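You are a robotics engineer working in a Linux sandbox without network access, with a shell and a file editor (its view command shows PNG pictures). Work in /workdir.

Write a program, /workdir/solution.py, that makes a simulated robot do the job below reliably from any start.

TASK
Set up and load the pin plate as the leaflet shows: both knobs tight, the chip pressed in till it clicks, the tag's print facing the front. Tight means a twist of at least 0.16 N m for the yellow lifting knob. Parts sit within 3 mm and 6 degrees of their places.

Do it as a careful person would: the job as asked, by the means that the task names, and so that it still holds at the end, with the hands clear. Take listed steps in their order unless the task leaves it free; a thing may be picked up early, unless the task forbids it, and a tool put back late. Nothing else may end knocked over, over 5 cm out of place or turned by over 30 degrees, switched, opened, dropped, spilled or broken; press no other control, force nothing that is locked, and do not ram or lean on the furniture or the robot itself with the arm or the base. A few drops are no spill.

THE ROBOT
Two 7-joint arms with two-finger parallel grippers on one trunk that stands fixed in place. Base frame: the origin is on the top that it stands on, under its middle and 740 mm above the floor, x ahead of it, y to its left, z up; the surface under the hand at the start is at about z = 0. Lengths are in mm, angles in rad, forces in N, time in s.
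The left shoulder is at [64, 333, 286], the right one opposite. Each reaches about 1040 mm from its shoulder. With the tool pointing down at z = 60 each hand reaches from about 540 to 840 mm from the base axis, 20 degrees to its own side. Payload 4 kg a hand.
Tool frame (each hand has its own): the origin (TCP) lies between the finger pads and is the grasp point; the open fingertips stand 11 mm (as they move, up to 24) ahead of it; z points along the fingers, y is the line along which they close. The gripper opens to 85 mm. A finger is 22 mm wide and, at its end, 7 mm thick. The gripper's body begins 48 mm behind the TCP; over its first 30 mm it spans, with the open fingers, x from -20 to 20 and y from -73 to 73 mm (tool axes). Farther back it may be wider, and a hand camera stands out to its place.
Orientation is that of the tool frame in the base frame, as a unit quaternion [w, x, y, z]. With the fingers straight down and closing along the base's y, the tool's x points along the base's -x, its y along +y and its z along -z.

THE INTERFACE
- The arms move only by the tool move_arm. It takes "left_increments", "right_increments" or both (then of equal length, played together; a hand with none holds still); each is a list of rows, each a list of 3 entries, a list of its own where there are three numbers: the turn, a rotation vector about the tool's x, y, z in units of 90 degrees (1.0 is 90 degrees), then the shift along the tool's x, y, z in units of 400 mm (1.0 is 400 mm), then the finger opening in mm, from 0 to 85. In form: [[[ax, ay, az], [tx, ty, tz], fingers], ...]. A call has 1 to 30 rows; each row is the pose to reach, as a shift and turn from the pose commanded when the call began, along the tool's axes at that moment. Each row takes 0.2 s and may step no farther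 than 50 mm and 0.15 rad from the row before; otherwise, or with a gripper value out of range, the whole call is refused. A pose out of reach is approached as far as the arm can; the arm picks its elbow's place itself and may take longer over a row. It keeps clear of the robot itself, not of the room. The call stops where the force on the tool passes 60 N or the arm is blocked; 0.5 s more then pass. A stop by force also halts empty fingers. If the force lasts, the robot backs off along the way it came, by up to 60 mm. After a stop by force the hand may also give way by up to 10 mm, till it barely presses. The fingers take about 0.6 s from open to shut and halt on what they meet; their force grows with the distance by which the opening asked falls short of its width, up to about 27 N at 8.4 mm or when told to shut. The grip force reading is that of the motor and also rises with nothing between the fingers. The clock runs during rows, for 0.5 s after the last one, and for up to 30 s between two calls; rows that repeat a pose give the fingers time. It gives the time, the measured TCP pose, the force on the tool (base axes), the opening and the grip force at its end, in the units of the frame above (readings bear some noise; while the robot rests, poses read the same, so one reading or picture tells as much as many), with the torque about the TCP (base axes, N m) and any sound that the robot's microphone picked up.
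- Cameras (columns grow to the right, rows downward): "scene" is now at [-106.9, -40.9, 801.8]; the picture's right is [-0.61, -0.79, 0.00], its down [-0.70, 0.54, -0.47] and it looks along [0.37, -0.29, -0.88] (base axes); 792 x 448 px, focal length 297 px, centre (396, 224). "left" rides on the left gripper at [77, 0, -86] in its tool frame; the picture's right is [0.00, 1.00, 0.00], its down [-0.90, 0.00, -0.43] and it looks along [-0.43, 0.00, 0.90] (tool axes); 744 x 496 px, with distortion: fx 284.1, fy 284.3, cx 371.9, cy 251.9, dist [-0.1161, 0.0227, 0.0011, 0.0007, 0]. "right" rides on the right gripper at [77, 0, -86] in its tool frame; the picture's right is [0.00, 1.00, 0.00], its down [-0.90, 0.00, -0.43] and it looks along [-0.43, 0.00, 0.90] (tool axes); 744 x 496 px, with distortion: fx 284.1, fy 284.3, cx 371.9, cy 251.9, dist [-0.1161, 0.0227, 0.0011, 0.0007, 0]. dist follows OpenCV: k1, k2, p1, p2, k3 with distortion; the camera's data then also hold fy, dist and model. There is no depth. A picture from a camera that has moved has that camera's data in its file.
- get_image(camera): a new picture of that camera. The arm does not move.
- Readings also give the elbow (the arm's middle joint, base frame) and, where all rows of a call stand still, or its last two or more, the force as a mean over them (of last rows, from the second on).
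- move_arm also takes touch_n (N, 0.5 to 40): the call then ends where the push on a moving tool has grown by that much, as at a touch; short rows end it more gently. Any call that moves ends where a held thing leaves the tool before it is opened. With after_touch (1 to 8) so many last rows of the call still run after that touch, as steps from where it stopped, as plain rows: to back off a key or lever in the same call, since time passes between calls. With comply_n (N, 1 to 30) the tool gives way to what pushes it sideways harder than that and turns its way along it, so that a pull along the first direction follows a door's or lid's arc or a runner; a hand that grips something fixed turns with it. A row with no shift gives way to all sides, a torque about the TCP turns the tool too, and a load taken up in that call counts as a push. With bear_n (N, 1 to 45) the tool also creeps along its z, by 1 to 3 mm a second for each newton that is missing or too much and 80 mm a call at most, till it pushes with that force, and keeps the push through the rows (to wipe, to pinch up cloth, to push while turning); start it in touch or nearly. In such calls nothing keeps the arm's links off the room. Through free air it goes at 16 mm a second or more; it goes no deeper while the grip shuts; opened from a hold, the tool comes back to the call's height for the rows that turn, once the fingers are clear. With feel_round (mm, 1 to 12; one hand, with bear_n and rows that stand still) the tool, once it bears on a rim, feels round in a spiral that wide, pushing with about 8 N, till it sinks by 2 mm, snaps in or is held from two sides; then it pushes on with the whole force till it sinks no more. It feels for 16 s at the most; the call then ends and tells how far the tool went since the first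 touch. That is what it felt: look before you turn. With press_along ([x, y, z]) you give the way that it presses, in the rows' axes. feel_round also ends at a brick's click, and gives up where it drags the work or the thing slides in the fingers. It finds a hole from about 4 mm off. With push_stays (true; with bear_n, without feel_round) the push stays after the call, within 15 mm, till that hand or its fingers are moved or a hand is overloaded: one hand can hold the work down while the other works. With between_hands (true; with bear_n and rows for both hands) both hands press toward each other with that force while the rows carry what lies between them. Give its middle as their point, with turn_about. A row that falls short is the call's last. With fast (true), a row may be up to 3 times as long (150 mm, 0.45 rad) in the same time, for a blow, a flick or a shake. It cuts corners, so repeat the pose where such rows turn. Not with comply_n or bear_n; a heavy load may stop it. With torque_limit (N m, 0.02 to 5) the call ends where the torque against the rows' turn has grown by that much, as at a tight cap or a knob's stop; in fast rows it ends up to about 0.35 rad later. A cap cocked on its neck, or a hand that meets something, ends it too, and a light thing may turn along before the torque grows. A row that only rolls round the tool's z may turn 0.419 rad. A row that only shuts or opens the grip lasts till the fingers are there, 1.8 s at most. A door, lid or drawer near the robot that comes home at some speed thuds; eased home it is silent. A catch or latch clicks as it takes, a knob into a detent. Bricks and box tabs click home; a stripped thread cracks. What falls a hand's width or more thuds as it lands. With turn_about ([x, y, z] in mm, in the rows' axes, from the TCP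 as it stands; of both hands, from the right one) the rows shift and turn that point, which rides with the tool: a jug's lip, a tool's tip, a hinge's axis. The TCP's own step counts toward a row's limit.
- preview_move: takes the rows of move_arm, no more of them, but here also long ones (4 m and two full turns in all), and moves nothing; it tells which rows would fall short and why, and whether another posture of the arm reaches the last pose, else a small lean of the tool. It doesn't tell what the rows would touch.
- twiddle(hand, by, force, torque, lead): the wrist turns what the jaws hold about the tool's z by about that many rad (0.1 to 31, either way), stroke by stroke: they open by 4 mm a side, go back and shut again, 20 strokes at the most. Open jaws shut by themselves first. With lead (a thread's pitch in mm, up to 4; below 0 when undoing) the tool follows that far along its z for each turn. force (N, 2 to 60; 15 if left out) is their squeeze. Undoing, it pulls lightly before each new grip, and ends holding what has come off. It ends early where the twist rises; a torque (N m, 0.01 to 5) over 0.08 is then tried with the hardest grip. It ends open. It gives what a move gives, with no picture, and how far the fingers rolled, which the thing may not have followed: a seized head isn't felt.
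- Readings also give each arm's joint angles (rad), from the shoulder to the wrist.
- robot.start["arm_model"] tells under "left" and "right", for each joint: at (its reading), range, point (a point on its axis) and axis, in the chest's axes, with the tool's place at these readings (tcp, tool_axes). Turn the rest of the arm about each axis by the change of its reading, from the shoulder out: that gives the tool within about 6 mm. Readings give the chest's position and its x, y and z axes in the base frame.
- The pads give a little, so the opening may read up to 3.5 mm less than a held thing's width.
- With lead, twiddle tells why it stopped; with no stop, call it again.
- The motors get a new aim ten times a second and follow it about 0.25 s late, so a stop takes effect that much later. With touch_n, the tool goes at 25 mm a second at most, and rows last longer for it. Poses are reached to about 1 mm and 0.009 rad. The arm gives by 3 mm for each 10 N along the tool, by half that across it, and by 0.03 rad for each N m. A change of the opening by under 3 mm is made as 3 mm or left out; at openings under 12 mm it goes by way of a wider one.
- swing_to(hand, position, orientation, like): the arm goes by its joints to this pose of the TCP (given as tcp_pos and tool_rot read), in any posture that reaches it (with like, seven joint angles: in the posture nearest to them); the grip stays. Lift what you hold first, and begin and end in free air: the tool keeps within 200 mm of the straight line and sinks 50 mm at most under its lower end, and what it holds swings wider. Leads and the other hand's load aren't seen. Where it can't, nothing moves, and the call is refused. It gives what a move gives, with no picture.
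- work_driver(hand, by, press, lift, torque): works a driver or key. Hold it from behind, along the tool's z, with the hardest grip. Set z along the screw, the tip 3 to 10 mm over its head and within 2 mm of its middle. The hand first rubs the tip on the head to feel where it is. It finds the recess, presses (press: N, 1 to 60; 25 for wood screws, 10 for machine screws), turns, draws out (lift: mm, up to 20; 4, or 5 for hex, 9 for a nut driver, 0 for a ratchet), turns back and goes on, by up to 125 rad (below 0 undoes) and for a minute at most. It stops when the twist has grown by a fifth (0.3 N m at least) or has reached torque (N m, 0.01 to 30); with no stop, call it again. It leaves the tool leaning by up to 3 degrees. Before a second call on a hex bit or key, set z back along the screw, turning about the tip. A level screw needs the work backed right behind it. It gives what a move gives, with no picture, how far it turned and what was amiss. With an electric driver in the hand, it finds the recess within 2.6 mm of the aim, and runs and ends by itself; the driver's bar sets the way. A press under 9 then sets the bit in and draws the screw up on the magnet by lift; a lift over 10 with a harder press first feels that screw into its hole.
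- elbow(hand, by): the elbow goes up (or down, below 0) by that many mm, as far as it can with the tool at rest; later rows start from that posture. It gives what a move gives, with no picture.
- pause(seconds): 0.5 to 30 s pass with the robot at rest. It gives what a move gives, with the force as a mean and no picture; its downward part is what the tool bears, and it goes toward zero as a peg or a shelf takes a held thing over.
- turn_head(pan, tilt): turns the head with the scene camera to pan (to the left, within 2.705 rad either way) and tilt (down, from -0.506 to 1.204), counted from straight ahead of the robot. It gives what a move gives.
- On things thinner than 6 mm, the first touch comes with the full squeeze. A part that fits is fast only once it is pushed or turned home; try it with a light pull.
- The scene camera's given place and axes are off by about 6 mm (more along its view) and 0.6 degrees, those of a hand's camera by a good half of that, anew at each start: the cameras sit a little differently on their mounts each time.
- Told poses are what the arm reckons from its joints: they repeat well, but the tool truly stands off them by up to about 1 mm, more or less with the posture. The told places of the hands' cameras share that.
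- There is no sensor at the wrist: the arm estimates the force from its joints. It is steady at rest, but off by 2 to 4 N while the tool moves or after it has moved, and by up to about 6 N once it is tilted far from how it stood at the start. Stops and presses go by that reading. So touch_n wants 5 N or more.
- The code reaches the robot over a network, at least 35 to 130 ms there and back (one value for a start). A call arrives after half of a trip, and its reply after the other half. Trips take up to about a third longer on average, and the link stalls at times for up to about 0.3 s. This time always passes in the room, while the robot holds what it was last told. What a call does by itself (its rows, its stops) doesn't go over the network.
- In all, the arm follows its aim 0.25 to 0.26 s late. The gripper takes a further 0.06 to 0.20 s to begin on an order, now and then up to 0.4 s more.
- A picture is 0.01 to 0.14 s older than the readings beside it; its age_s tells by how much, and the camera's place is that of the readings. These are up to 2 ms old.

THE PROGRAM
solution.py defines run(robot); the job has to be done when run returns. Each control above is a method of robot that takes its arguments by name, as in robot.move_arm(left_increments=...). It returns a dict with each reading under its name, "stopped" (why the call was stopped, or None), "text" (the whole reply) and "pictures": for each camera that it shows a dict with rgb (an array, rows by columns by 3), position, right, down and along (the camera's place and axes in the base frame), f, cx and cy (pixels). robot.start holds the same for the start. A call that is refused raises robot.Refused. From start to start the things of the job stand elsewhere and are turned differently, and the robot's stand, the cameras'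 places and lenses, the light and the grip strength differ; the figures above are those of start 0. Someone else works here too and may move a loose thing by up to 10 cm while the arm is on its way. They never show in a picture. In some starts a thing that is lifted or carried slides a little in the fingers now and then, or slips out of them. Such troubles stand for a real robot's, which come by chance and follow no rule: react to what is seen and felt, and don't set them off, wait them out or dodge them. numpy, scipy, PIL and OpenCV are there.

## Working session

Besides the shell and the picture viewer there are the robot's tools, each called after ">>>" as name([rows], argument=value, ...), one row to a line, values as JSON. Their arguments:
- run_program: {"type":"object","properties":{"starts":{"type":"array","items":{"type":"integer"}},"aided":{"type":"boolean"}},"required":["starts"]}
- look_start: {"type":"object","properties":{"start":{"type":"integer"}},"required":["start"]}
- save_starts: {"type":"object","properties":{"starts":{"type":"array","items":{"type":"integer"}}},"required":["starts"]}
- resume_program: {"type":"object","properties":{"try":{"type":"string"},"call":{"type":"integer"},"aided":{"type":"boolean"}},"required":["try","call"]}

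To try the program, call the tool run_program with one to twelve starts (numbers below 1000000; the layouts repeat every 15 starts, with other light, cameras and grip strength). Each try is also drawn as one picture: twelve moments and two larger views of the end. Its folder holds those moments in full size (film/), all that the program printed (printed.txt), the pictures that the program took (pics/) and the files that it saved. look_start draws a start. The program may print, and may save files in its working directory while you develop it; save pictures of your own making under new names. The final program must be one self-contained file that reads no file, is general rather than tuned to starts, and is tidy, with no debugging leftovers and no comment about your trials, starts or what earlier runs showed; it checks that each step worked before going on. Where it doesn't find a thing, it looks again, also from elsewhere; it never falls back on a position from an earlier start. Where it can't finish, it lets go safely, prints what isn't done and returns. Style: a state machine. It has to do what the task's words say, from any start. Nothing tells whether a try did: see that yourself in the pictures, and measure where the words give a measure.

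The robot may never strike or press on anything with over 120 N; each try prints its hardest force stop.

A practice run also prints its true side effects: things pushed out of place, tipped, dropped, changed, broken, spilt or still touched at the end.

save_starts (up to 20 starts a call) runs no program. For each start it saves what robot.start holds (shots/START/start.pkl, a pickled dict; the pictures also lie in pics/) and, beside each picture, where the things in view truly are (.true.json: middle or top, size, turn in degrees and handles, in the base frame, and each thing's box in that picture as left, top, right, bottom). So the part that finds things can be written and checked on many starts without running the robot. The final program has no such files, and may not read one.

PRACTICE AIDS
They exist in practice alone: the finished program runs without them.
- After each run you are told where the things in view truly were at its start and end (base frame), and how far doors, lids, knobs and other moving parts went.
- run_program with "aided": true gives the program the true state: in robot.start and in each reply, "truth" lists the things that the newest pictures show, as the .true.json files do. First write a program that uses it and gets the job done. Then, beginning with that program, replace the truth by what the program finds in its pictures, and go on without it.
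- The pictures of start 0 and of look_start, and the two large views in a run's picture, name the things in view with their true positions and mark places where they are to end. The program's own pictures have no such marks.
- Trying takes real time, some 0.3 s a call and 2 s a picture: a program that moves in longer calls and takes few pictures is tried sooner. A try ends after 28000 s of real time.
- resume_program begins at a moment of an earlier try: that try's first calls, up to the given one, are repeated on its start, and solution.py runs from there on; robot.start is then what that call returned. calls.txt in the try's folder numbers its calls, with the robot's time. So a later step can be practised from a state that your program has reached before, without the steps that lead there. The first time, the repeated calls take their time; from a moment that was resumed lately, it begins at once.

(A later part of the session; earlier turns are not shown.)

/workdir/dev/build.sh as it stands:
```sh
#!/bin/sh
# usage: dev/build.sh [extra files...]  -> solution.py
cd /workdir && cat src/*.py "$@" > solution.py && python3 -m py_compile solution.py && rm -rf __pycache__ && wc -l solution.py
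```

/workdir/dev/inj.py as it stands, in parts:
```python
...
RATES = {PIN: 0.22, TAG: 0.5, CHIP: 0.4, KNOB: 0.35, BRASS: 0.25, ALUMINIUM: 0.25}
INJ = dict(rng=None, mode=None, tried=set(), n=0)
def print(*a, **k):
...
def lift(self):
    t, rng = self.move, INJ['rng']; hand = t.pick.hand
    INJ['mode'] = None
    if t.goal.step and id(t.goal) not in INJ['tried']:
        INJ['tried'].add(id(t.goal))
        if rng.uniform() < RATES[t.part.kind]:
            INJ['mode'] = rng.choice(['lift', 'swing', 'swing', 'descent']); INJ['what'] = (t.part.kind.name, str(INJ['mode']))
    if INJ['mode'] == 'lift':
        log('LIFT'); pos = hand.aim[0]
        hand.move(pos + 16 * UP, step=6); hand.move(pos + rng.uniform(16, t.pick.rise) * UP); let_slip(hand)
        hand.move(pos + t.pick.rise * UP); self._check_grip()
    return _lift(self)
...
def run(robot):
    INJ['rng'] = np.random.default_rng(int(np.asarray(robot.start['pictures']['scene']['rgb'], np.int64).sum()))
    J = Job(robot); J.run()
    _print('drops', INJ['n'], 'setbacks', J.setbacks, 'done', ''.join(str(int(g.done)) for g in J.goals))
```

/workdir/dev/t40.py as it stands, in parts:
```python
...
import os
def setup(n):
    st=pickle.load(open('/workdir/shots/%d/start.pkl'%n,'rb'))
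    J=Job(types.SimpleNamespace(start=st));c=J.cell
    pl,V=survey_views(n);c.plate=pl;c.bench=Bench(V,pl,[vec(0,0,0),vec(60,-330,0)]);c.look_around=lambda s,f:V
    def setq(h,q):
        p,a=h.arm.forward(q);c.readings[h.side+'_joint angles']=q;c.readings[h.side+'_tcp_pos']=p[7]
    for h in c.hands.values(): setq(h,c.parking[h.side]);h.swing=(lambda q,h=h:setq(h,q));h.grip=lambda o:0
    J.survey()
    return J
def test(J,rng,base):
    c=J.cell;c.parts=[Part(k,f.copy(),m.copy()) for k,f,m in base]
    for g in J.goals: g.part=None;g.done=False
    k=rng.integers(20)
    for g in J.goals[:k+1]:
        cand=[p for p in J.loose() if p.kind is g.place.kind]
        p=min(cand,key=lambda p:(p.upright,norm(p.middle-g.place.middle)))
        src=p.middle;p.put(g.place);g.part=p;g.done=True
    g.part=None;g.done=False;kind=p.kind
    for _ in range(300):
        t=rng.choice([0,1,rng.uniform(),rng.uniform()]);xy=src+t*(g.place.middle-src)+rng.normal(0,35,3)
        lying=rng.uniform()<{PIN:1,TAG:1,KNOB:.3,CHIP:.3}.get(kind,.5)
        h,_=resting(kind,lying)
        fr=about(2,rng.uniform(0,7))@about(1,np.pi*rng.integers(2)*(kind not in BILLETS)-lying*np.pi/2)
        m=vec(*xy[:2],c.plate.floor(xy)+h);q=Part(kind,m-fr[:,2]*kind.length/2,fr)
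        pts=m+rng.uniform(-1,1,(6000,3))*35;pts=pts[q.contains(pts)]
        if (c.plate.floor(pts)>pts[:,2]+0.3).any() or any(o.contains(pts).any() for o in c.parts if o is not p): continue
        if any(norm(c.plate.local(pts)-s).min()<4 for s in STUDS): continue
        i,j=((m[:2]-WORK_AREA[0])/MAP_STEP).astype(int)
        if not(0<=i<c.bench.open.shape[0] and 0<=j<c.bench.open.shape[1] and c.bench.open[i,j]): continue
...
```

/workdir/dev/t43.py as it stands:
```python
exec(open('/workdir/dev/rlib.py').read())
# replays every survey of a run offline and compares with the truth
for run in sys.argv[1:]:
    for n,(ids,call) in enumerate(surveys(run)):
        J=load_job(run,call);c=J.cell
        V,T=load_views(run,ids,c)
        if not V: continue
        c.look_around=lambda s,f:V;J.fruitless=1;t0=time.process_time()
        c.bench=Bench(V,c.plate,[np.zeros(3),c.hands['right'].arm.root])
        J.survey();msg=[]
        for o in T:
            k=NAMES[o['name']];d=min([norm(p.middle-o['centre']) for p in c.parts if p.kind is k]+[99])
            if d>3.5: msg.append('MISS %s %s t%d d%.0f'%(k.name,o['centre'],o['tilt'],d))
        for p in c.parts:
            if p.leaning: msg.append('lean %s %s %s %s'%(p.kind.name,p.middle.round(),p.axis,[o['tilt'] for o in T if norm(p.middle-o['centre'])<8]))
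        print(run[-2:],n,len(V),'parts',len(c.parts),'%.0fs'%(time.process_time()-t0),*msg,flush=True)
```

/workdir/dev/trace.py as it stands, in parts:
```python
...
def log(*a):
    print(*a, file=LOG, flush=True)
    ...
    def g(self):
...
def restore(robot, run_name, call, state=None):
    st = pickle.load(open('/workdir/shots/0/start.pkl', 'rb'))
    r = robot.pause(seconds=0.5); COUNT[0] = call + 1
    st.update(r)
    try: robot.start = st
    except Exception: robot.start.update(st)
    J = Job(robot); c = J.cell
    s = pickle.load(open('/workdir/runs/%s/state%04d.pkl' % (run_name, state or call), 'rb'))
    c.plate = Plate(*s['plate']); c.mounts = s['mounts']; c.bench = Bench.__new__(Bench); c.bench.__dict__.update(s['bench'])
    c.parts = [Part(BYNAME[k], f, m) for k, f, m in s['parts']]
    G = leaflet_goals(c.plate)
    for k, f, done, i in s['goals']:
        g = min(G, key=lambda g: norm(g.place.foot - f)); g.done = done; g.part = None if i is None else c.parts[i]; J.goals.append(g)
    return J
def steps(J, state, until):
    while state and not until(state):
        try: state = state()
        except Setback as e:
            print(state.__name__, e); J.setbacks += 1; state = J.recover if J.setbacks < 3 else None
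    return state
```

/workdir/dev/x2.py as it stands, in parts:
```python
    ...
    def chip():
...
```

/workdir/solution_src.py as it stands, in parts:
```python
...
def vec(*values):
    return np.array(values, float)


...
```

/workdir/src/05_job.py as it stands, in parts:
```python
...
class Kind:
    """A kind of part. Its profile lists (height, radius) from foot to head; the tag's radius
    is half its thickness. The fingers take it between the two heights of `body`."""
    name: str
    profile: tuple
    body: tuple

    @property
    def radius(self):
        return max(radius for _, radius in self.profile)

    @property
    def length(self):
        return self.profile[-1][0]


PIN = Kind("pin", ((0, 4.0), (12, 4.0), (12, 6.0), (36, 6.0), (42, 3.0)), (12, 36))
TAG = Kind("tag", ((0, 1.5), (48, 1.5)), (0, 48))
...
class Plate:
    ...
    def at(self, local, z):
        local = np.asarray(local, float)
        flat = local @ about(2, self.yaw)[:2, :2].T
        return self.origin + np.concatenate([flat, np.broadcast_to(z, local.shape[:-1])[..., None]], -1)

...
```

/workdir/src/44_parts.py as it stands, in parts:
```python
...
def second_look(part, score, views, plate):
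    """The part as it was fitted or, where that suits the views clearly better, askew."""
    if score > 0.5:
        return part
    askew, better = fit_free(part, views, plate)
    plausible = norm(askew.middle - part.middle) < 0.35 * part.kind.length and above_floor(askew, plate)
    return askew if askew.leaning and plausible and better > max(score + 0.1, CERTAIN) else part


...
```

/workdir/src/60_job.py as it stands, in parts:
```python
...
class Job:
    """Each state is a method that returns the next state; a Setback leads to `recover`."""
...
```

```bash
cd /workdir && pkill -f t43.py; python3 - <<'EOF'
s=open('src/05_job.py').read()
s=s.replace('''    @property
    def leaning(self):
        return np.abs(self.frame[2]).max() < 0.998
''','''    @property
    def tilt(self):
        """How far it is from standing or lying squarely."""
        return np.arccos(min(np.abs(self.frame[2]).max(), 1))

    @property
    def leaning(self):
        return self.tilt > 0.06
''')
open('src/05_job.py','w').write(s)
s=open('src/44_parts.py').read()
s=s.replace("return askew if askew.leaning and plausible","return askew if askew.tilt > 0.18 and plausible")
open('src/44_parts.py','w').write(s)
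s=open('dev/t40.py').read()
s=s.replace("    k=rng.integers(20)\n","    k=rng.integers(12 if GAP else 20)\n").replace("        lying=rng","        if GAP: xy=c.plate.at(vec(rng.uniform(-40,70),rng.choice([-1,1])*rng.uniform(165,222)),0)\n        lying=rng").replace("def setup","GAP=os.environ.get('GAP')\ndef setup")
open('dev/t40.py','w').write(s)
EOF
export OPENBLAS_NUM_THREADS=1 GAP=1; (timeout 570 python3 dev/t40.py 0 200 40 > /tmp/a0.txt 2>&1 &  timeout 570 python3 dev/t40.py 8 300 40 > /tmp/a1.txt 2>&1; wait); cat /tmp/a0.txt /tmp/a1.txt | grep -v "\['goal...\..'\]" | cut -c1-200; cat /tmp/a0.txt /tmp/a1.txt | wc -l
```

```text
200  0 pin      [ 233. -199.] loc[ 32. 192.] z6 h-127 ax0 ['side 2.7', 'goal 4.3'] 17s
201  3 pin      [ 178. -175.] loc[-23. 216.] z6 h-157 ax0 ['drag [-54. -14.   0.]', 'side 2.9', 'goal 3.9'] 43s
202  2 pin      [ 222. -568.] loc[  22. -177.] z6 h126 ax0 ['side 4.3', 'goal 3.0'] 24s
203  3 pin      [ 229. -185.] loc[ 28. 206.] z6 h-105 ax0 ['goal 6.6'] 1s
204  8 pin      [ 201. -582.] loc[   0. -191.] z6 h145 ax0 ['side 4.7', 'goal 3.5'] 13s
205  6 pin      [ 212. -204.] loc[ 11. 187.] z6 h-180 ax0 ['side 2.4', 'goal 3.5'] 8s
206  6 pin      [ 254. -591.] loc[  53. -201.] z6 h-44 ax0 ['side 1.8', 'goal 2.5'] 10s
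207  1 pin      [ 253. -594.] loc[  53. -203.] z6 h17 ax0 ['goal 5.5'] 1s
208 10 pin      [ 254. -210.] loc[ 53. 180.] z6 h-120 ax0 ['side 3.4', 'goal 3.2'] 9s
209  8 pin      [ 244. -562.] loc[  43. -171.] z6 h-21 ax0 ['drag [ 48. -28.   0.]', 'goal 3.4'] 28s
210  3 pin      [ 208. -210.] loc[  7. 181.] z6 h-159 ax0 ['side 3.7', 'goal 3.6'] 26s
211  1 pin      [ 189. -585.] loc[ -12. -195.] z6 h-74 ax0 ['side 1.9', 'goal 3.7'] 18s
212  0 pin      [ 270. -569.] loc[  69. -179.] z6 h-32 ax0 ['goal 7.1'] 1s
213  2 pin      [ 254. -211.] loc[ 53. 180.] z6 h-146 ax0 ['side 3.2', 'goal 3.4'] 12s
214  0 pin      [ 267. -200.] loc[ 66. 191.] z6 h136 ax0 ['side 3.2', 'goal 4.7'] 17s
215 10 pin      [ 175. -179.] loc[-26. 212.] z6 h-168 ax0 ['side 6.2', 'goal 2.7'] 17s
216 11 pin      [ 188. -581.] loc[ -12. -191.] z6 h113 ax0 ['side 5.0', 'goal 2.7'] 16s
217  8 pin      [ 200. -197.] loc[ -1. 194.] z6 h166 ax0 ['goal 3.9'] 1s
218  7 pin      [ 183. -597.] loc[ -17. -207.] z6 h155 ax0 ['side 1.4', 'goal 3.4'] 14s
219  1 pin      [ 165. -185.] loc[-36. 206.] z6 h15 ax0 ['side 2.8', 'goal 3.3'] 21s
220  9 pin      [ 257. -184.] loc[ 56. 207.] z6 h-149 ax0 ['side 4.7', 'goal 3.6'] 17s
221  4 pin      [ 162. -216.] loc[-39. 175.] z6 h-178 ax0 ['drag [-24.  14.   0.]', 'side 3.4', 'goal 3.5'] 51s
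222  4 pin      [ 222. -587.] loc[  21. -197.] z6 h156 ax0 ['side 5.1', 'goal 3.3'] 21s
223  4 pin      [ 204. -575.] loc[   4. -184.] z6 h6 ax0 ['side 1.3', 'goal 3.4'] 19s
224  9 pin      [ 189. -576.] loc[ -12. -185.] z6 h96 ax0 ['side 2.3', 'goal 3.6'] 6s
225 10 pin      [ 204. -576.] loc[   4. -185.] z6 h-135 ax0 ['goal 3.6'] 0s
226 10 pin      [ 211. -601.] loc[  10. -210.] z6 h-14 ax0 ['drag [-54.  14.   0.]', 'side 5.1', 'goal 3.7'] 31s
227  4 pin      [ 167. -563.] loc[ -34. -172.] z6 h152 ax0 ['drag [ 14. -24.   0.]', 'side 2.7', 'goal 3.3'] 44s
228  7 pin      [ 203. -182.] loc[  2. 209.] z6 h25 ax0 ['side 4.6', 'goal 3.5'] 18s
229  6 pin      [ 199. -600.] loc[  -2. -209.] z6 h-176 ax0 ['side 6.6', 'goal 3.1'] 18s
230  7 pin      [ 270. -207.] loc[ 69. 184.] z6 h132 ax0 ['goal 4.0'] 1s
231  2 pin      [ 230. -173.] loc[ 29. 218.] z6 h-13 ax0 ['drag [ 77. -21.   0.]', 'goal 3.8'] 34s
232  7 pin      [ 199. -585.] loc[  -2. -195.] z6 h-72 ax0 ['side 2.4', 'goal 3.6'] 8s
300  0 pin      [ 214. -685.] loc[  13. -194.] z6 h120 ax0 ['side 1.7', 'goal 2.8'] 18s
301  2 pin      [ 260. -287.] loc[ 60. 203.] z6 h-18 ax0 ['goal 3.4'] 1s
302  9 pin      [ 201. -672.] loc[   0. -181.] z6 h174 ax0 ['side 3.2', 'goal 5.2'] 12s
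303  4 pin      [ 209. -314.] loc[  8. 176.] z6 h138 ax0 ['drag [ 7. 12.  0.]', 'side 3.9', 'goal 3.7'] 58s
304  9 pin      [ 178. -306.] loc[-23. 184.] z6 h-73 ax0 ['side 4.6', 'goal 4.7'] 4s
305  3 pin      [ 239. -306.] loc[ 39. 185.] z6 h135 ax0 ['goal 2.9'] 0s
306  9 pin      [ 170. -281.] loc[-30. 210.] z6 h26 ax0 ['drag [ -7. -12.   0.]', 'side 3.3', 'goal 3.2'] 26s
307 11 pin      [ 225. -312.] loc[ 25. 179.] z6 h-122 ax0 ['side 3.0', 'goal 3.6'] 4s
308  7 pin      [ 259. -700.] loc[  58. -209.] z6 h-49 ax0 ['side 4.9', 'goal 3.2'] 19s
309  7 pin      [ 248. -299.] loc[ 48. 192.] z6 h-40 ax0 ['goal 3.1'] 0s
310  1 pin      [ 209. -301.] loc[  8. 189.] z6 h105 ax0 ['goal 4.4'] 0s
311  4 pin      [ 211. -695.] loc[  10. -204.] z6 h-165 ax0 ['side 3.8', 'goal 6.2'] 24s
312  0 pin      [ 184. -319.] loc[-16. 171.] z6 h-8 ax0 ['drag [ 0. 14.  0.]', 'drag [ 4. 14.  0.]', 'side 4.8', 'goal 3.4'] 106s
313  3 pin      [ 189. -676.] loc[ -13. -186.] z6 h122 ax0 ['drag [ -7. -12.   0.]', 'side 4.9', 'goal 3.1'] 53s
314  5 pin      [ 164. -307.] loc[-37. 184.] z6 h-110 ax0 ['side 2.3', 'goal 7.4'] 13s
315  7 pin      [ 170. -678.] loc[ -31. -187.] z6 h90 ax0 ['side 5.5', 'goal 2.4'] 17s
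316  0 pin      [ 203. -673.] loc[   2. -183.] z6 h3 ax0 ['side 2.5', 'goal 4.0'] 20s
317  2 pin      [ 244. -306.] loc[ 43. 184.] z6 h51 ax0 ['goal 3.9'] 1s
318  1 pin      [ 267. -285.] loc[ 66. 206.] z6 h43 ax0 ['side 4.0', 'goal 3.4'] 13s
319 10 pin      [ 217. -283.] loc[ 17. 207.] z6 h141 ax0 ['drag [ -4. -14.   0.]', 'goal 5.4'] 23s
320  3 pin      [ 227. -299.] loc[ 26. 192.] z6 h155 ax0 ['side 6.9', 'goal 3.1'] 18s
321  4 pin      [ 236. -305.] loc[ 35. 186.] z6 h-156 ax0 ['side 1.3', 'goal 5.3'] 13s
322  1 pin      [ 185. -288.] loc[-16. 202.] z6 h86 ax0 ['side 2.2', 'goal 3.0'] 15s
323  9 pin      [ 172. -310.] loc[-28. 180.] z6 h2 ax0 ['side 6.3', 'goal 4.2'] 10s
324  5 pin      [ 201. -296.] loc[  1. 195.] z6 h-20 ax0 ['side 2.6', 'goal 7.4'] 17s
325  0 pin      [ 215. -677.] loc[  14. -186.] z6 h122 ax0 ['side 3.9', 'goal 5.2'] 12s
326  2 pin      [ 211. -676.] loc[  10. -185.] z6 h-116 ax0 ['side 4.9', 'goal 3.5'] 25s
327  4 pin      [ 254. -684.] loc[  53. -194.] z6 h-19 ax0 ['side 4.7', 'goal 3.3'] 13s
328  3 pin      [ 211. -296.] loc[ 11. 195.] z6 h144 ax0 ['side 5.9', 'goal 3.0'] 19s
62
```

```bash
cd /workdir && python3 - <<'EOF'
s=open('dev/inj.py').read()
s=s.replace('''    if t.goal.step and id(t.goal) not in INJ['tried']:
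        INJ['tried'].add(id(t.goal))
        if rng.uniform() < RATES[t.part.kind]:
            INJ['mode'] = rng.choice(['lift', 'swing', 'swing', 'descent'])''','''    if t.goal.step and INJ['tried'].count(id(t.goal)) < TIMES:
        INJ['tried'].append(id(t.goal))
        if rng.uniform() < RATES[t.part.kind]:
            INJ['mode'] = rng.choice(MODES)''').replace("tried=set()","tried=[]").replace("INJ = dict(","TIMES, MODES, FIRST, COUNT_FIRST = 1, ['lift', 'swing', 'swing', 'descent'], None, 0\nINJ = dict(")
s=s.replace('''    J = Job(robot); J.run()
''','''    J = Job(robot)
    if FIRST:
        _goals = leaflet_goals
        def goals(plate):
            G = _goals(plate); F = [g for g in G if g.place.kind in FIRST]
            for i in INJ['rng'].permutation(len(F))[:COUNT_FIRST]: F[i].step = 0.5
            return G
        globals()['leaflet_goals'] = goals
        _choose = Job.choose
        def choose(self):
            return _choose(self) if self.checked_step == 0.5 else self.leave
        Job.choose = choose
    J.run()
''')
open('dev/inj.py','w').write(s)
EOF
cat > dev/y1.py <<'EOF'
TIMES, MODES, FIRST, COUNT_FIRST = 2, ['swing'], (TAG,), 1
RATES[TAG] = 1.0
MOST_SETBACKS = 8
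EOF
dev/build.sh dev/trace.py dev/inj.py dev/y1.py; cat > dev/ev.sh <<'EOF'
#!/bin/sh
# usage: dev/ev.sh RUN  -> events of each start of a run
for d in /workdir/runs/$1_start*; do echo "== $d"; grep -E "^(DROP|PRINT|  TRUE|DRAG${2:+|$2})" $d/log.txt | grep -v -e "Not done" -e leaflet -e "soft jaw" -e "data chip.*tilt 180.*found" | uniq | cut -c1-${W:-165}; done
EOF
chmod +x dev/ev.sh
```

```text
2196 solution.py
```

>>> run_program(starts=[65,66,67,69], aided=true)

```text
start 65: the program ran to its end; ended at 492 s after 221 calls; force stops 0; side effects: none; picture: runs/023_start65/film.png
truly, at the start (base frame, mm): nest pin middle [294.0, -715.0, 6.0], turned 1.0 degrees; nest pin middle [286.0, -632.0, 25.0], turned 90.0 degrees; nest pin middle [250.0, -668.0, 25.0], turned 90.0 degrees; nest pin middle [286.0, -148.0, 25.0], turned 90.0 degrees; nest pin middle [286.0, -112.0, 25.0], turned 90.0 degrees; nest pin middle [250.0, -148.0, 25.0], turned 90.0 degrees; nest pin middle [250.0, -632.0, 25.0], turned 90.0 degrees; nest pin middle [214.0, -668.0, 25.0], turned 90.0 degrees; nest pin middle [214.0, -632.0, 25.0], turned 90.0 degrees; nest pin middle [250.0, -112.0, 25.0], turned 90.0 degrees; nest pin middle [214.0, -148.0, 25.0], turned 90.0 degrees; nest pin middle [214.0, -112.0, 25.0], turned 90.0 degrees; brass billet middle [157.0, -776.0, 30.0], turned 41.0 degrees; aluminium billet middle [340.0, -293.0, 30.0], turned -179.0 degrees; aluminium billet middle [8.0, -784.0, 30.0], turned 142.0 degrees; brass billet middle [142.0, 13.0, 30.0], turned 45.0 degrees
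truly, at the end (base frame, mm): nest pin middle [286.0, -668.0, 25.0], turned -179.0 degrees; nest pin middle [286.0, -632.0, 25.0], turned 90.0 degrees; nest pin middle [250.0, -668.0, 25.0], turned 90.0 degrees; nest pin middle [286.0, -148.0, 25.0], turned 90.0 degrees; nest pin middle [286.0, -112.0, 25.0], turned 90.0 degrees; nest pin middle [250.0, -148.0, 25.0], turned 90.0 degrees; nest pin middle [250.0, -632.0, 25.0], turned 90.0 degrees; nest pin middle [214.0, -668.0, 25.0], turned 90.0 degrees; nest pin middle [214.0, -632.0, 25.0], turned 90.0 degrees; nest pin middle [250.0, -112.0, 25.0], turned 90.0 degrees; nest pin middle [214.0, -148.0, 25.0], turned 90.0 degrees; nest pin middle [214.0, -112.0, 25.0], turned 90.0 degrees; brass billet middle [157.0, -776.0, 30.0], turned 41.0 degrees; aluminium billet middle [340.0, -293.0, 30.0], turned -179.0 degrees; aluminium billet middle [8.0, -784.0, 30.0], turned 142.0 degrees; brass billet middle [142.0, 13.0, 30.0], turned 45.0 degrees
drops 2 setbacks 3 done 10000000000000000000

start 66: the program ran to its end; ended at 475 s after 190 calls; force stops 0; side effects: none; picture: runs/023_start66/film.png
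truly, at the start (base frame, mm): nest pin middle [286.0, -668.0, 25.0], turned 90.0 degrees; nest pin middle [286.0, -632.0, 25.0], turned 90.0 degrees; nest pin middle [250.0, -668.0, 25.0], turned 90.0 degrees; nest pin middle [286.0, -148.0, 25.0], turned 90.0 degrees; nest pin middle [286.0, -112.0, 25.0], turned 90.0 degrees; nest pin middle [250.0, -148.0, 25.0], turned 90.0 degrees; nest pin middle [250.0, -632.0, 25.0], turned 90.0 degrees; nest pin middle [214.0, -668.0, 25.0], turned 90.0 degrees; nest pin middle [214.0, -632.0, 25.0], turned 90.0 degrees; nest pin middle [250.0, -112.0, 25.0], turned 90.0 degrees; nest pin middle [214.0, -148.0, 25.0], turned 90.0 degrees; nest pin middle [214.0, -112.0, 25.0], turned 90.0 degrees; brass billet middle [334.0, -534.0, 30.0], turned 38.0 degrees; aluminium billet middle [48.0, -204.0, 30.0], turned 142.0 degrees; aluminium billet middle [107.0, -724.0, 30.0], turned -1.0 degrees; brass billet middle [318.0, -292.0, 30.0], turned -83.0 degrees
truly, at the end (base frame, mm): nest pin middle [286.0, -668.0, 25.0], turned 90.0 degrees; nest pin middle [286.0, -632.0, 25.0], turned 90.0 degrees; nest pin middle [250.0, -668.0, 25.0], turned 90.0 degrees; nest pin middle [286.0, -148.0, 25.0], turned 90.0 degrees; nest pin middle [286.0, -112.0, 25.0], turned 90.0 degrees; nest pin middle [250.0, -148.0, 25.0], turned 90.0 degrees; nest pin middle [250.0, -632.0, 25.0], turned 90.0 degrees; nest pin middle [214.0, -668.0, 25.0], turned 90.0 degrees; nest pin middle [214.0, -632.0, 25.0], turned 90.0 degrees; nest pin middle [250.0, -112.0, 25.0], turned 90.0 degrees; nest pin middle [214.0, -148.0, 25.0], turned 90.0 degrees; nest pin middle [214.0, -112.0, 25.0], turned 90.0 degrees; brass billet middle [334.0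, -534.0, 30.0], turned 38.0 degrees; aluminium billet middle [48.0, -204.0, 30.0], turned 142.0 degrees; aluminium billet middle [107.0, -724.0, 30.0], turned -1.0 degrees; brass billet middle [318.0, -292.0, 30.0], turned -83.0 degrees
drops 2 setbacks 2 done 10000000000000000000

start 67: the program ran to its end; ended at 1106 s after 413 calls; force stops 0; side effects: none; picture: runs/023_start67/film.png
truly, at the start (base frame, mm): nest pin middle [286.0, -668.0, 25.0], turned 90.0 degrees; nest pin middle [286.0, -632.0, 25.0], turned 90.0 degrees; nest pin middle [250.0, -668.0, 25.0], turned 90.0 degrees; nest pin middle [297.0, -197.0, 6.0], turned 177.0 degrees; nest pin middle [286.0, -112.0, 25.0], turned 90.0 degrees; nest pin middle [250.0, -148.0, 25.0], turned 90.0 degrees; nest pin middle [250.0, -632.0, 25.0], turned 90.0 degrees; nest pin middle [214.0, -668.0, 25.0], turned 90.0 degrees; nest pin middle [214.0, -632.0, 25.0], turned 90.0 degrees; nest pin middle [250.0, -112.0, 25.0], turned 90.0 degrees; nest pin middle [214.0, -148.0, 25.0], turned 90.0 degrees; nest pin middle [214.0, -112.0, 25.0], turned 90.0 degrees; brass billet middle [338.0, -772.0, 30.0], turned -149.0 degrees; aluminium billet middle [83.0, -237.0, 30.0], turned 19.0 degrees; aluminium billet middle [145.0, -812.0, 30.0], turned 19.0 degrees; brass billet middle [344.0, -230.0, 30.0], turned 98.0 degrees
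truly, at the end (base frame, mm): nest pin middle [286.0, -668.0, 25.0], turned 90.0 degrees; nest pin middle [286.0, -632.0, 25.0], turned 90.0 degrees; nest pin middle [250.0, -668.0, 25.0], turned 90.0 degrees; nest pin middle [286.0, -148.0, 25.0], turned -32.0 degrees; nest pin middle [286.0, -112.0, 25.0], turned 90.0 degrees; nest pin middle [250.0, -148.0, 25.0], turned 90.0 degrees; nest pin middle [250.0, -632.0, 25.0], turned 90.0 degrees; nest pin middle [214.0, -668.0, 25.0], turned 90.0 degrees; nest pin middle [214.0, -632.0, 25.0], turned 90.0 degrees; nest pin middle [250.0, -112.0, 25.0], turned 90.0 degrees; nest pin middle [214.0, -148.0, 25.0], turned 90.0 degrees; nest pin middle [214.0, -112.0, 25.0], turned 90.0 degrees; brass billet middle [338.0, -772.0, 30.0], turned -149.0 degrees; aluminium billet middle [83.0, -237.0, 30.0], turned 19.0 degrees; aluminium billet middle [145.0, -812.0, 30.0], turned 19.0 degrees; brass billet middle [344.0, -230.0, 30.0], turned 98.0 degrees
drops 2 setbacks 8 done 00000000000000000000

start 69: the program ran to its end; ended at 595 s after 242 calls; force stops 0; side effects: none; picture: runs/023_start69/film.png
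truly, at the start (base frame, mm): nest pin middle [286.0, -768.0, 25.0], turned 90.0 degrees; nest pin middle [272.0, -686.0, 6.0], turned 5.0 degrees; nest pin middle [250.0, -768.0, 25.0], turned 90.0 degrees; nest pin middle [286.0, -248.0, 25.0], turned 90.0 degrees; nest pin middle [286.0, -212.0, 25.0], turned 90.0 degrees; nest pin middle [250.0, -248.0, 25.0], turned 90.0 degrees; nest pin middle [250.0, -732.0, 25.0], turned 90.0 degrees; nest pin middle [214.0, -768.0, 25.0], turned 90.0 degrees; nest pin middle [214.0, -732.0, 25.0], turned 90.0 degrees; nest pin middle [250.0, -212.0, 25.0], turned 90.0 degrees; nest pin middle [214.0, -248.0, 25.0], turned 90.0 degrees; nest pin middle [214.0, -212.0, 25.0], turned 90.0 degrees; brass billet middle [126.0, -668.0, 30.0], turned -34.0 degrees; aluminium billet middle [179.0, -92.0, 30.0], turned -88.0 degrees; aluminium billet middle [51.0, -595.0, 30.0], turned -115.0 degrees; brass billet middle [85.0, -518.0, 30.0], turned -42.0 degrees
truly, at the end (base frame, mm): nest pin middle [286.0, -768.0, 25.0], turned 90.0 degrees; nest pin middle [286.0, -732.0, 25.0], turned 174.0 degrees; nest pin middle [250.0, -768.0, 25.0], turned 90.0 degrees; nest pin middle [286.0, -248.0, 25.0], turned 90.0 degrees; nest pin middle [286.0, -212.0, 25.0], turned 90.0 degrees; nest pin middle [250.0, -248.0, 25.0], turned 90.0 degrees; nest pin middle [250.0, -732.0, 25.0], turned 90.0 degrees; nest pin middle [214.0, -768.0, 25.0], turned 90.0 degrees; nest pin middle [214.0, -732.0, 25.0], turned 90.0 degrees; nest pin middle [250.0, -212.0, 25.0], turned 90.0 degrees; nest pin middle [214.0, -248.0, 25.0], turned 90.0 degrees; nest pin middle [214.0, -212.0, 25.0], turned 90.0 degrees; brass billet middle [126.0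, -668.0, 30.0], turned -34.0 degrees; aluminium billet middle [179.0, -92.0, 30.0], turned -88.0 degrees; aluminium billet middle [51.0, -595.0, 30.0], turned -115.0 degrees; brass billet middle [85.0, -518.0, 30.0], turned -42.0 degrees
drops 2 setbacks 8 done 00000000000000000000
```

```bash
cd /workdir; dev/ev.sh 023 FETCH
```

```text
== /workdir/runs/023_start65
  TRUE nest pin [294.0, -715.0, 6.0] tilt 90 yaw 1.0 found 1.5 [ 0.02 -1.    0.  ]
FETCH pin [ 294.1 -716.4    6.4]L->[ 286.1 -668.7   25.4] RELAY right c3.6 open24 pick(l-34 h-89) place(l56 h165) foot[-20.  -0.  39.]
PRINT fetch: the pin is not where it was
  TRUE nest pin [365.0, -754.0, 6.0] tilt 90 yaw 2.0 found 1.5 [ 0.03 -1.    0.  ]
FETCH pin [ 365.2 -755.4    6.4]L->[ 286.1 -668.7   25.4] RELAY right c3.8 open24 pick(l-34 h-88) place(l56 h165) foot[-20.  -0.  39.]
FETCH tag [ 170.1 -650.5   27.4]->[ 132.3 -512.4   31.4] right c2.6 open15 pick(l22 h90) place(l22 h90) foot[-14.  -0.  40.]
DROP 1 ('tag', 'swing') at [ 144.9 -579.9  128.2]
PRINT carry: the jaws do not hold the tag as they should
FETCH tag [ 149.7 -588.1   24.4]->[ 132.3 -512.4   31.4] right c1.6 open15 pick(l-11 h-91) place(l-11 h-90) foot[ 8. -0. 41.]
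DROP 2 ('tag', 'swing') at [ 110.2 -461.1  125.8]
PRINT carry: the jaws do not hold the tag as they should
FETCH tag [ 123.1 -493.4   44.4]->[ 132.3 -512.4   31.4] right c1.8 open15 pick(l-34 h-90) place(l-34 h-90) foot[19. -0. 38.]
== /workdir/runs/023_start66
FETCH tag [ 170.8 -650.5   26.8]->[ 132.8 -512.5   30.8] right c1.8 open15 pick(l-11 h-90) place(l-11 h-90) foot[ 8. -0. 41.]
DROP 1 ('tag', 'swing') at [ 142.6 -548.   126.6]
PRINT carry: the jaws do not hold the tag as they should
FETCH tag [ 153.1 -582.1   23.8]->[ 132.8 -512.5   30.8] right c2.4 open15 pick(l22 h90) place(l22 h90) foot[-14.  -0.  40.]
DROP 2 ('tag', 'swing') at [ 126.5 -494.9  125.9]
PRINT carry: the jaws do not hold the tag as they should
  TRUE aluminium billet [48.0, -204.0, 30.0] tilt 0 yaw 142.0 MISSED 98.1 [0. 0. 1.]
  TRUE green order tag [71.0, -530.0, 2.0] tilt 90 yaw 82.0 found 0.7 [-0.99  0.16  0.  ]
FETCH tag [  70.7 -530.     1.3]L->[ 360.  -380.     1.3] RELAY lying right c2.9 open62 pick(l-22 h-9) place(l-22 h90) foot[14. -0. 18.]
FETCH tag [ 360.7 -380.2    1.3]L->[ 132.8 -512.5   30.8] right c3.1 open62 pick(l45 h90) place(l-45 h-0) foot[20. -0. 50.]
== /workdir/runs/023_start67
  TRUE nest pin [297.0, -197.0, 6.0] tilt 90 yaw 177.0 found 1.6 [-0.04 -1.    0.  ]
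FETCH pin [ 298.1 -198.2    5.8]L->[ 356.  -336.     5.8] RELAY lying left c1.8 open24 pick(l11 h-92) place(l11 h-90) foot[-22.  -0.  17.]
FETCH pin [ 357.7 -335.9    5.8]L->[ 287.  -148.3   24.8] RELAY right c3.7 open24 pick(l45 h90) place(l-45 h-45) foot[14. -0. 43.]
FETCH tag [ 170.5 -650.1   26.8]->[ 132.6 -512.1   30.8] right c2.2 open15 pick(l-11 h-90) place(l-11 h-90) foot[ 8. -0. 41.]
DROP 1 ('tag', 'swing') at [ 130.8 -501.6  126.9]
PRINT carry: the jaws do not hold the tag as they should
FETCH tag [ 140.5 -534.2   43.8]->[ 132.6 -512.1   30.8] right c1.8 open15 pick(l-34 h-90) place(l-34 h-90) foot[19. -0. 38.]
DROP 2 ('tag', 'swing') at [ 139.5 -459.2  133. ]
PRINT carry: the jaws do not hold the tag as they should
  TRUE aluminium billet [83.0, -237.0, 30.0] tilt 0 yaw 19.0 MISSED 131.4 [0. 0. 1.]
  TRUE green order tag [162.0, -490.0, 22.0] tilt 90 yaw 89.0 found 1.3 [-1.    0.02  0.  ]
FETCH tag [ 162.5 -490.9   21.3]L->[ 340.  -348.     1.3] RELAY lying right c3.4 open56 pick(l-34 h-1) place(l-34 h-90) foot[13. -0. 18.]
FETCH tag [ 340.7 -346.     1.3]L->[ 132.6 -512.1   30.8] right c7.6 open56 pick(l45 h-90) place(l-45 h180) foot[20. -0. 50.]
PRINT fetch: the fingers met something at the tag
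  TRUE green order tag [340.0, -346.0, 2.0] tilt 90 yaw 0.0 found 1.0 [0.01 1.   0.  ]
FETCH tag [ 340.7 -346.1    1.3]L->[ 132.6 -512.1   30.8] right c8.9 open56 pick(l-45 h90) place(l45 h-0) foot[-20.  -0.  50.]
PRINT fetch: the tag is not where it was
  TRUE green order tag [340.0, -346.0, 2.0] tilt 90 yaw 0.0 found 0.9 [0.01 1.   0.  ]
FETCH tag [ 340.6 -346.1    1.3]L->[ 132.6 -512.1   30.8] right c10.7 open56 pick(l45 h-90) place(l-45 h180) foot[20. -0. 50.]
PRINT fetch: the fingers met something at the tag
  TRUE green order tag [340.0, -346.0, 2.0] tilt 90 yaw 0.0 found 1.0 [0.01 1.   0.  ]
FETCH tag [ 340.7 -346.     1.3]L->[ 132.6 -512.1   30.8] right c11.9 open56 pick(l-45 h90) place(l45 h-0) foot[-20.  -0.  50.]
PRINT fetch: the tag is not where it was
  TRUE green order tag [340.0, -346.0, 2.0] tilt 90 yaw 0.0 found 1.1 [0.01 1.   0.  ]
FETCH tag [ 340.8 -346.     1.3]L->[ 132.6 -512.1   30.8] right c13.8 open56 pick(l45 h-90) place(l-45 h180) foot[20. -0. 50.]
PRINT fetch: the fingers met something at the tag
  TRUE green order tag [340.0, -346.0, 2.0] tilt 90 yaw 0.0 found 1.0 [0.01 1.   0.  ]
FETCH tag [ 340.6 -346.1    1.3]L->[ 132.6 -512.1   30.8] right c14.9 open56 pick(l-45 h90) place(l45 h-0) foot[-20.  -0.  50.]
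PRINT fetch: the tag is not where it was
== /workdir/runs/023_start69
  TRUE nest pin [272.0, -686.0, 6.0] tilt 90 yaw 5.0 found 2.1 [-0.08  1.    0.  ]
FETCH pin [ 272.4 -683.9    6.1]L->[ 286.3 -730.4   25.1] RELAY right c4.1 open24 pick(l34 h-85) place(l-56 h30) foot[20. -0. 39.]
FETCH tag [ 170.3 -748.6   27.1]->[ 132.2 -610.6   31.1] right c1.2 open15 pick(l0 h-90) place(l0 h-90) foot[ 0. -0. 40.]
DROP 1 ('tag', 'swing') at [ 132.1 -614.3  125.1]
PRINT carry: the jaws do not hold the tag as they should
  TRUE green order tag [150.0, -605.0, 22.0] tilt 90 yaw -112.0 found 2.1 [ 0.93 -0.37  0.  ]
FETCH tag [ 149.9 -603.    21.6]L->[ 170.3 -748.6   27.1] RELAY right c4.1 open62 pick(l45 h158) place(l-45 h-180) foot[20. -0. 50.]
FETCH tag [ 169.9 -747.9   27.1]->[ 132.2 -610.6   31.1] right c2.2 open15 pick(l-22 h-91) place(l-22 h-90) foot[14. -0. 40.]
DROP 2 ('tag', 'swing') at [ 144.9 -660.6  126.5]
PRINT carry: the jaws do not hold the tag as they should
PRINT survey: the right arm did not arrive: stopped (right hand): the arm was blocked (upper arm on something outside); the commanded pose is now the measured one
PRINT recover: the right arm fell short: stopped in row 2 (right hand): the arm was blocked (upper arm on something outside); the commanded pose is now the measured 
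  TRUE green order tag [152.0, -688.0, 24.0] tilt 180 yaw -90.0 found 1.3 [ 0.  0. -1.]
PRINT choose: no tag is in sight and in reach
  TRUE green order tag [152.0, -688.0, 24.0] tilt 180 yaw -90.0 found 1.6 [ 0.  0. -1.]
PRINT choose: no tag is in sight and in reach
  TRUE green order tag [152.0, -688.0, 24.0] tilt 180 yaw -90.0 found 1.6 [ 0.  0. -1.]
PRINT choose: no tag is in sight and in reach
```

```bash
cd /workdir && grep -B9 -A8 "PRINT survey: the right arm did not" runs/023_start69/log.txt | cut -c1-250; grep "plate Plate" runs/023_start69/log.txt | sed 's/.*}//' ; awk '/FETCH tag/{n++} n==4||n==5' runs/023_start67/log.txt | grep -v -e "picture" -e swing | awk '/SURVEY/{s=1} /FETCH/{s=0} !s' | cut -c1-230
```

```text
    141 t290 picture 39 right truth []
    142 t295 swing r   pos [ 172.7 -645.7  124.4] F [-1.2  0.4  0.6] T [-0.09 -0.21 -0.04] op 85.2 gf 0.1 q [-1.24  0.35 -0.01  2.13  0.01  0.67  1.16]  
    143 t295 picture 40 right truth []
    144 t299 swing r   pos [  56.4 -582.3  143.8] F [ 0.3  0.8 -2.2] T [-0.1   0.13  0.15] op 85.2 gf 0.2 q [-2.42  0.27 -0.98  2.32  0.36  0.7   2.42]  
    145 t299 picture 41 right truth []
    146 t306 swing r   pos [ 256.2 -572.4   93.4] F [ 1.4  1.2 -1.8] T [-0.2  -0.24 -0.07] op 85.2 gf 0.0 q [-2.42  1.05 -0.98  2.52 -1.69  0.08  2.29] stopped (right hand): the arm was blocked (upper arm on something outside); the commanded pose is 
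  plate Plate(origin=array([ 200.  , -488.53,    0.13]), yaw=np.float64(0.0012891058946870142)) {'right': array([ 3.34,  0.15,  3.17,  0.  , -0.  , -0.  ]), 'left': array([-0.55,  2.81, -3.35, -0.01, -0.  ,  0.  ])} (array([ -49.32, -510.7 ,    0.13]
  parts [('pin', [214, -767, 25], 1), ('pin', [214, -731, 25], 1), ('pin', [250, -766, 25], 1), ('pin', [250, -730, 25], 1), ('pin', [286, -766, 25], 1), ('pin', [286, -730, 25], 1), ('pin', [214, -247, 25], 1), ('pin', [214, -211, 25], 1), ('pin', [
  done [0, 0, 0, 0, 0, 0, 0, 0, 0, 0, 0, 0, 0, 0, 0, 0, 0, 0, 0, 0] cpu 0.2
PRINT survey: the right arm did not arrive: stopped (right hand): the arm was blocked (upper arm on something outside); the commanded pose is now the measured one
RECOVER
    147 t306 move_ r 4  pos [ 256.8 -570.7   95.2] F [ 1.6  1.  -0.9] T [-0.1  -0.06 -0.08] op 85.2 gf 0.1 q  stopped in row 2 (right hand): the arm was blocked (upper arm on something outside); the commanded pose is now the measured one the right up
PRINT recover: the right arm fell short: stopped in row 2 (right hand): the arm was blocked (upper arm on something outside); the commanded pose is now the measured one
RECOVER
    148 t308 move_ r 3  pos [ 267.8 -570.4   95.3] F [-1.2  0.6 -1.2] T [-0.06 -0.37 -0.08] op 85.2 gf 0.1 q  stopped in row 2 (right hand): the arm was blocked (upper arm on something outside); the commanded pose is now the measured one the right up
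PRINT recover: the right arm fell short: stopped in row 2 (right hand): the arm was blocked (upper arm on something outside); the commanded pose is now the measured one
RECOVER
    149 t310 move_ r 3  pos [ 267.4 -571.   123.9] F [ 1.5  1.  -3.5] T [-0.25 -0.39 -0.1 ] op 85.2 gf 0.1 q   hardest press of base, trunk or arm so far: 89 N | stops so far: 3
 (array([ -48.59, -510.36,    0.13]), np.float64(0.11344640137963143), np.float64(214.99999999999994))
 (array([ -49.32, -510.7 ,    0.13]), np.float64(0.12217304763960307), np.float64(216.0))
 (array([ -49.32, -510.7 ,    0.13]), np.float64(0.12217304763960307), np.float64(216.0))
 (array([ -49.81, -506.73,    0.13]), np.float64(0.12217304763960307), np.float64(221.99999999999997))
 (array([ -51.14, -505.62,    0.13]), np.float64(0.11344640137963143), np.float64(220.00000000000003))
 (array([ -49.73, -511.24,    0.13]), np.float64(0.10471975511965978), np.float64(218.99999999999997))
FETCH tag [ 340.7 -346.     1.3]L->[ 132.6 -512.1   30.8] right c7.6 open56 pick(l45 h-90) place(l-45 h180) foot[20. -0. 50.]
    177 t437 move_ r 2  pos [ 340.  -371.3  109.1] F [1.4 1.3 0.9] T [-0.26  0.15 -0.05] op 56.0 gf 0.0 q   
  sighted [ 340.72 -345.76    1.27] moved [-0.01  0.21  0.  ] score 0.64 []
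    182 t449 move_ r 3  pos [ 340.5 -320.3   38.2] F [-1.5  2.   0.8] T [-0.03 -0.06  0.34] op 56.0 gf 0.1 q   
  sighted [ 340.68 -345.89    1.27] moved [-0.04 -0.13  0.  ] score 0.63 [('green order tag', [340.0, -346.0, 2.0], 90, 0.0)]
    184 t450 move_ r 1  pos [ 340.4 -320.3   38. ] F [-0.8  1.6 -0.8] T [-0.12 -0.07  0.3 ] op 56.0 gf 0.1 q   
    185 t451 move_ r 4 {'touch_n': 10} pos [ 341.  -319.5   37.2] F [-1.2  0.6 -0.2] T [-0.09 -0.15  0.04] op 56.0 gf 0.1 q [ 0.67  0.83 -0.01  2.15 -2.36 -0.88  0.16] stopped in row 3 (right hand): the force on the tool changed b
PRINT fetch: the fingers met something at the tag
RECOVER
    186 t453 move_ r 7  pos [ 340.6 -320.5  103. ] F [-1.9  3.2 -4.6] T [-0.54 -0.23  0.01] op 56.0 gf 0.0 q   
FETCH tag [ 340.7 -346.1    1.3]L->[ 132.6 -512.1   30.8] right c8.9 open56 pick(l-45 h90) place(l45 h-0) foot[-20.  -0.  50.]
    225 t583 move_ r 2  pos [ 133.3 -694.3  333.6] F [-0.9 -0.9  0.7] T [ 0.11 -0.15 -0.11] op 56.0 gf 0.0 q   
  sighted [ 341.56 -346.66    1.27] moved [ 0.9  -0.54  0.  ] score 0.70 [('green order tag', [340.0, -346.0, 2.0], 90, 0.0)]
    228 t589 move_ r 3  pos [ 341.2 -321.4   37.4] F [-1.2  1.  -2.4] T [-0.22 -0.19  0.24] op 56.0 gf 0.0 q   
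  sighted [ 341.56 -346.66    1.27] moved [0. 0. 0.] score 0.05 [('green order tag', [340.0, -346.0, 2.0], 90, 0.0)]
PRINT fetch: the tag is not where it was
RECOVER
    230 t591 move_ r 7  pos [ 341.6 -321.7  103.2] F [-2.   0.7 -2.8] T [-0.22 -0.17  0.07] op 56.0 gf 0.0 q   
```

```bash
cd /workdir && grep -n -i -E "swing" runs/023_start69/calls.txt | sed -n '1,3p' | cut -c1-300; sed -n '144,150p' runs/023_start69/calls.txt | cut -c1-400; sed -n '/DROP 2/,/RECOVER/p' runs/023_start69/log.txt | cut -c1-200; grep -E "^    1(3[6-9]|4[0-9]) " runs/023_start69/log.txt | grep -v picture | cut -c1-600 | sed 's/F \[.*op / /'
```

```text
1:1 4.2 s swing_to
3:3 6.9 s swing_to
5:5 10.9 s swing_to
144 299.0 s swing_to
145 299.0 s get_image
146 305.6 s swing_to
147 306.5 s move_arm
148 308.5 s move_arm
149 309.6 s move_arm
150 310.6 s move_arm
DROP 2 ('tag', 'swing') at [ 144.9 -660.6  126.5]
    125 t262 move_ r 2  pos [ 160.4 -716.   126.6] F [-2.9  1.2 -0.7] T [-0.36 -0.32  0.02] op 0.0 gf 29.1 q   
    126 t264 swing r   pos [ 131.7 -613.4  125.5] F [-1.5 -0.5 -1.2] T [ 0.01 -0.21  0.13] op 0.0 gf 28.8 q [-1.36  0.51  0.05  1.94 -0.1   1.08 -0.1 ]  
PRINT carry: the jaws do not hold the tag as they should
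RECOVER
    136 t285 swing r   pos [ 290.3 -244.9  281.9]  85.2 gf 0.0 q [ 0.12  0.02 -0.18  1.94 -0.04  1.35 -0.21]  
    138 t287 swing r   pos [ 266.2 -376.5  167.3]  85.2 gf 0.0 q [-0.43  0.07  0.01  2.34 -0.19  0.84 -0.8 ]  
    140 t290 swing r   pos [ 203.6 -570.4  319. ]  85.2 gf 0.0 q [-0.99 -0.06  0.04  1.88  0.    1.32 -0.13]  
    142 t295 swing r   pos [ 172.7 -645.7  124.4]  85.2 gf 0.1 q [-1.24  0.35 -0.01  2.13  0.01  0.67  1.16]  
    144 t299 swing r   pos [  56.4 -582.3  143.8]  85.2 gf 0.2 q [-2.42  0.27 -0.98  2.32  0.36  0.7   2.42]  
    146 t306 swing r   pos [ 256.2 -572.4   93.4]  85.2 gf 0.0 q [-2.42  1.05 -0.98  2.52 -1.69  0.08  2.29] stopped (right hand): the arm was blocked (upper arm on something outside); the commanded pose is now the measured one the right upper arm leant on something, up to 91 N | hardest press of base, trunk or arm so far: 89 N | stops so far: 1
    147 t306 move_ r 4  pos [ 256.8 -570.7   95.2]  85.2 gf 0.1 q  stopped in row 2 (right hand): the arm was blocked (upper arm on something outside); the commanded pose is now the measured one the right upper arm leant on something, up to 87 N | hardest press of base, trunk or arm so far: 89 N | stops so far: 2
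    148 t308 move_ r 3  pos [ 267.8 -570.4   95.3]  85.2 gf 0.1 q  stopped in row 2 (right hand): the arm was blocked (upper arm on something outside); the commanded pose is now the measured one the right upper arm leant on something, up to 77 N | hardest press of base, trunk or arm so far: 89 N | stops so far: 3
    149 t310 move_ r 3  pos [ 267.4 -571.   123.9]  85.2 gf 0.1 q   hardest press of base, trunk or arm so far: 89 N | stops so far: 3
```

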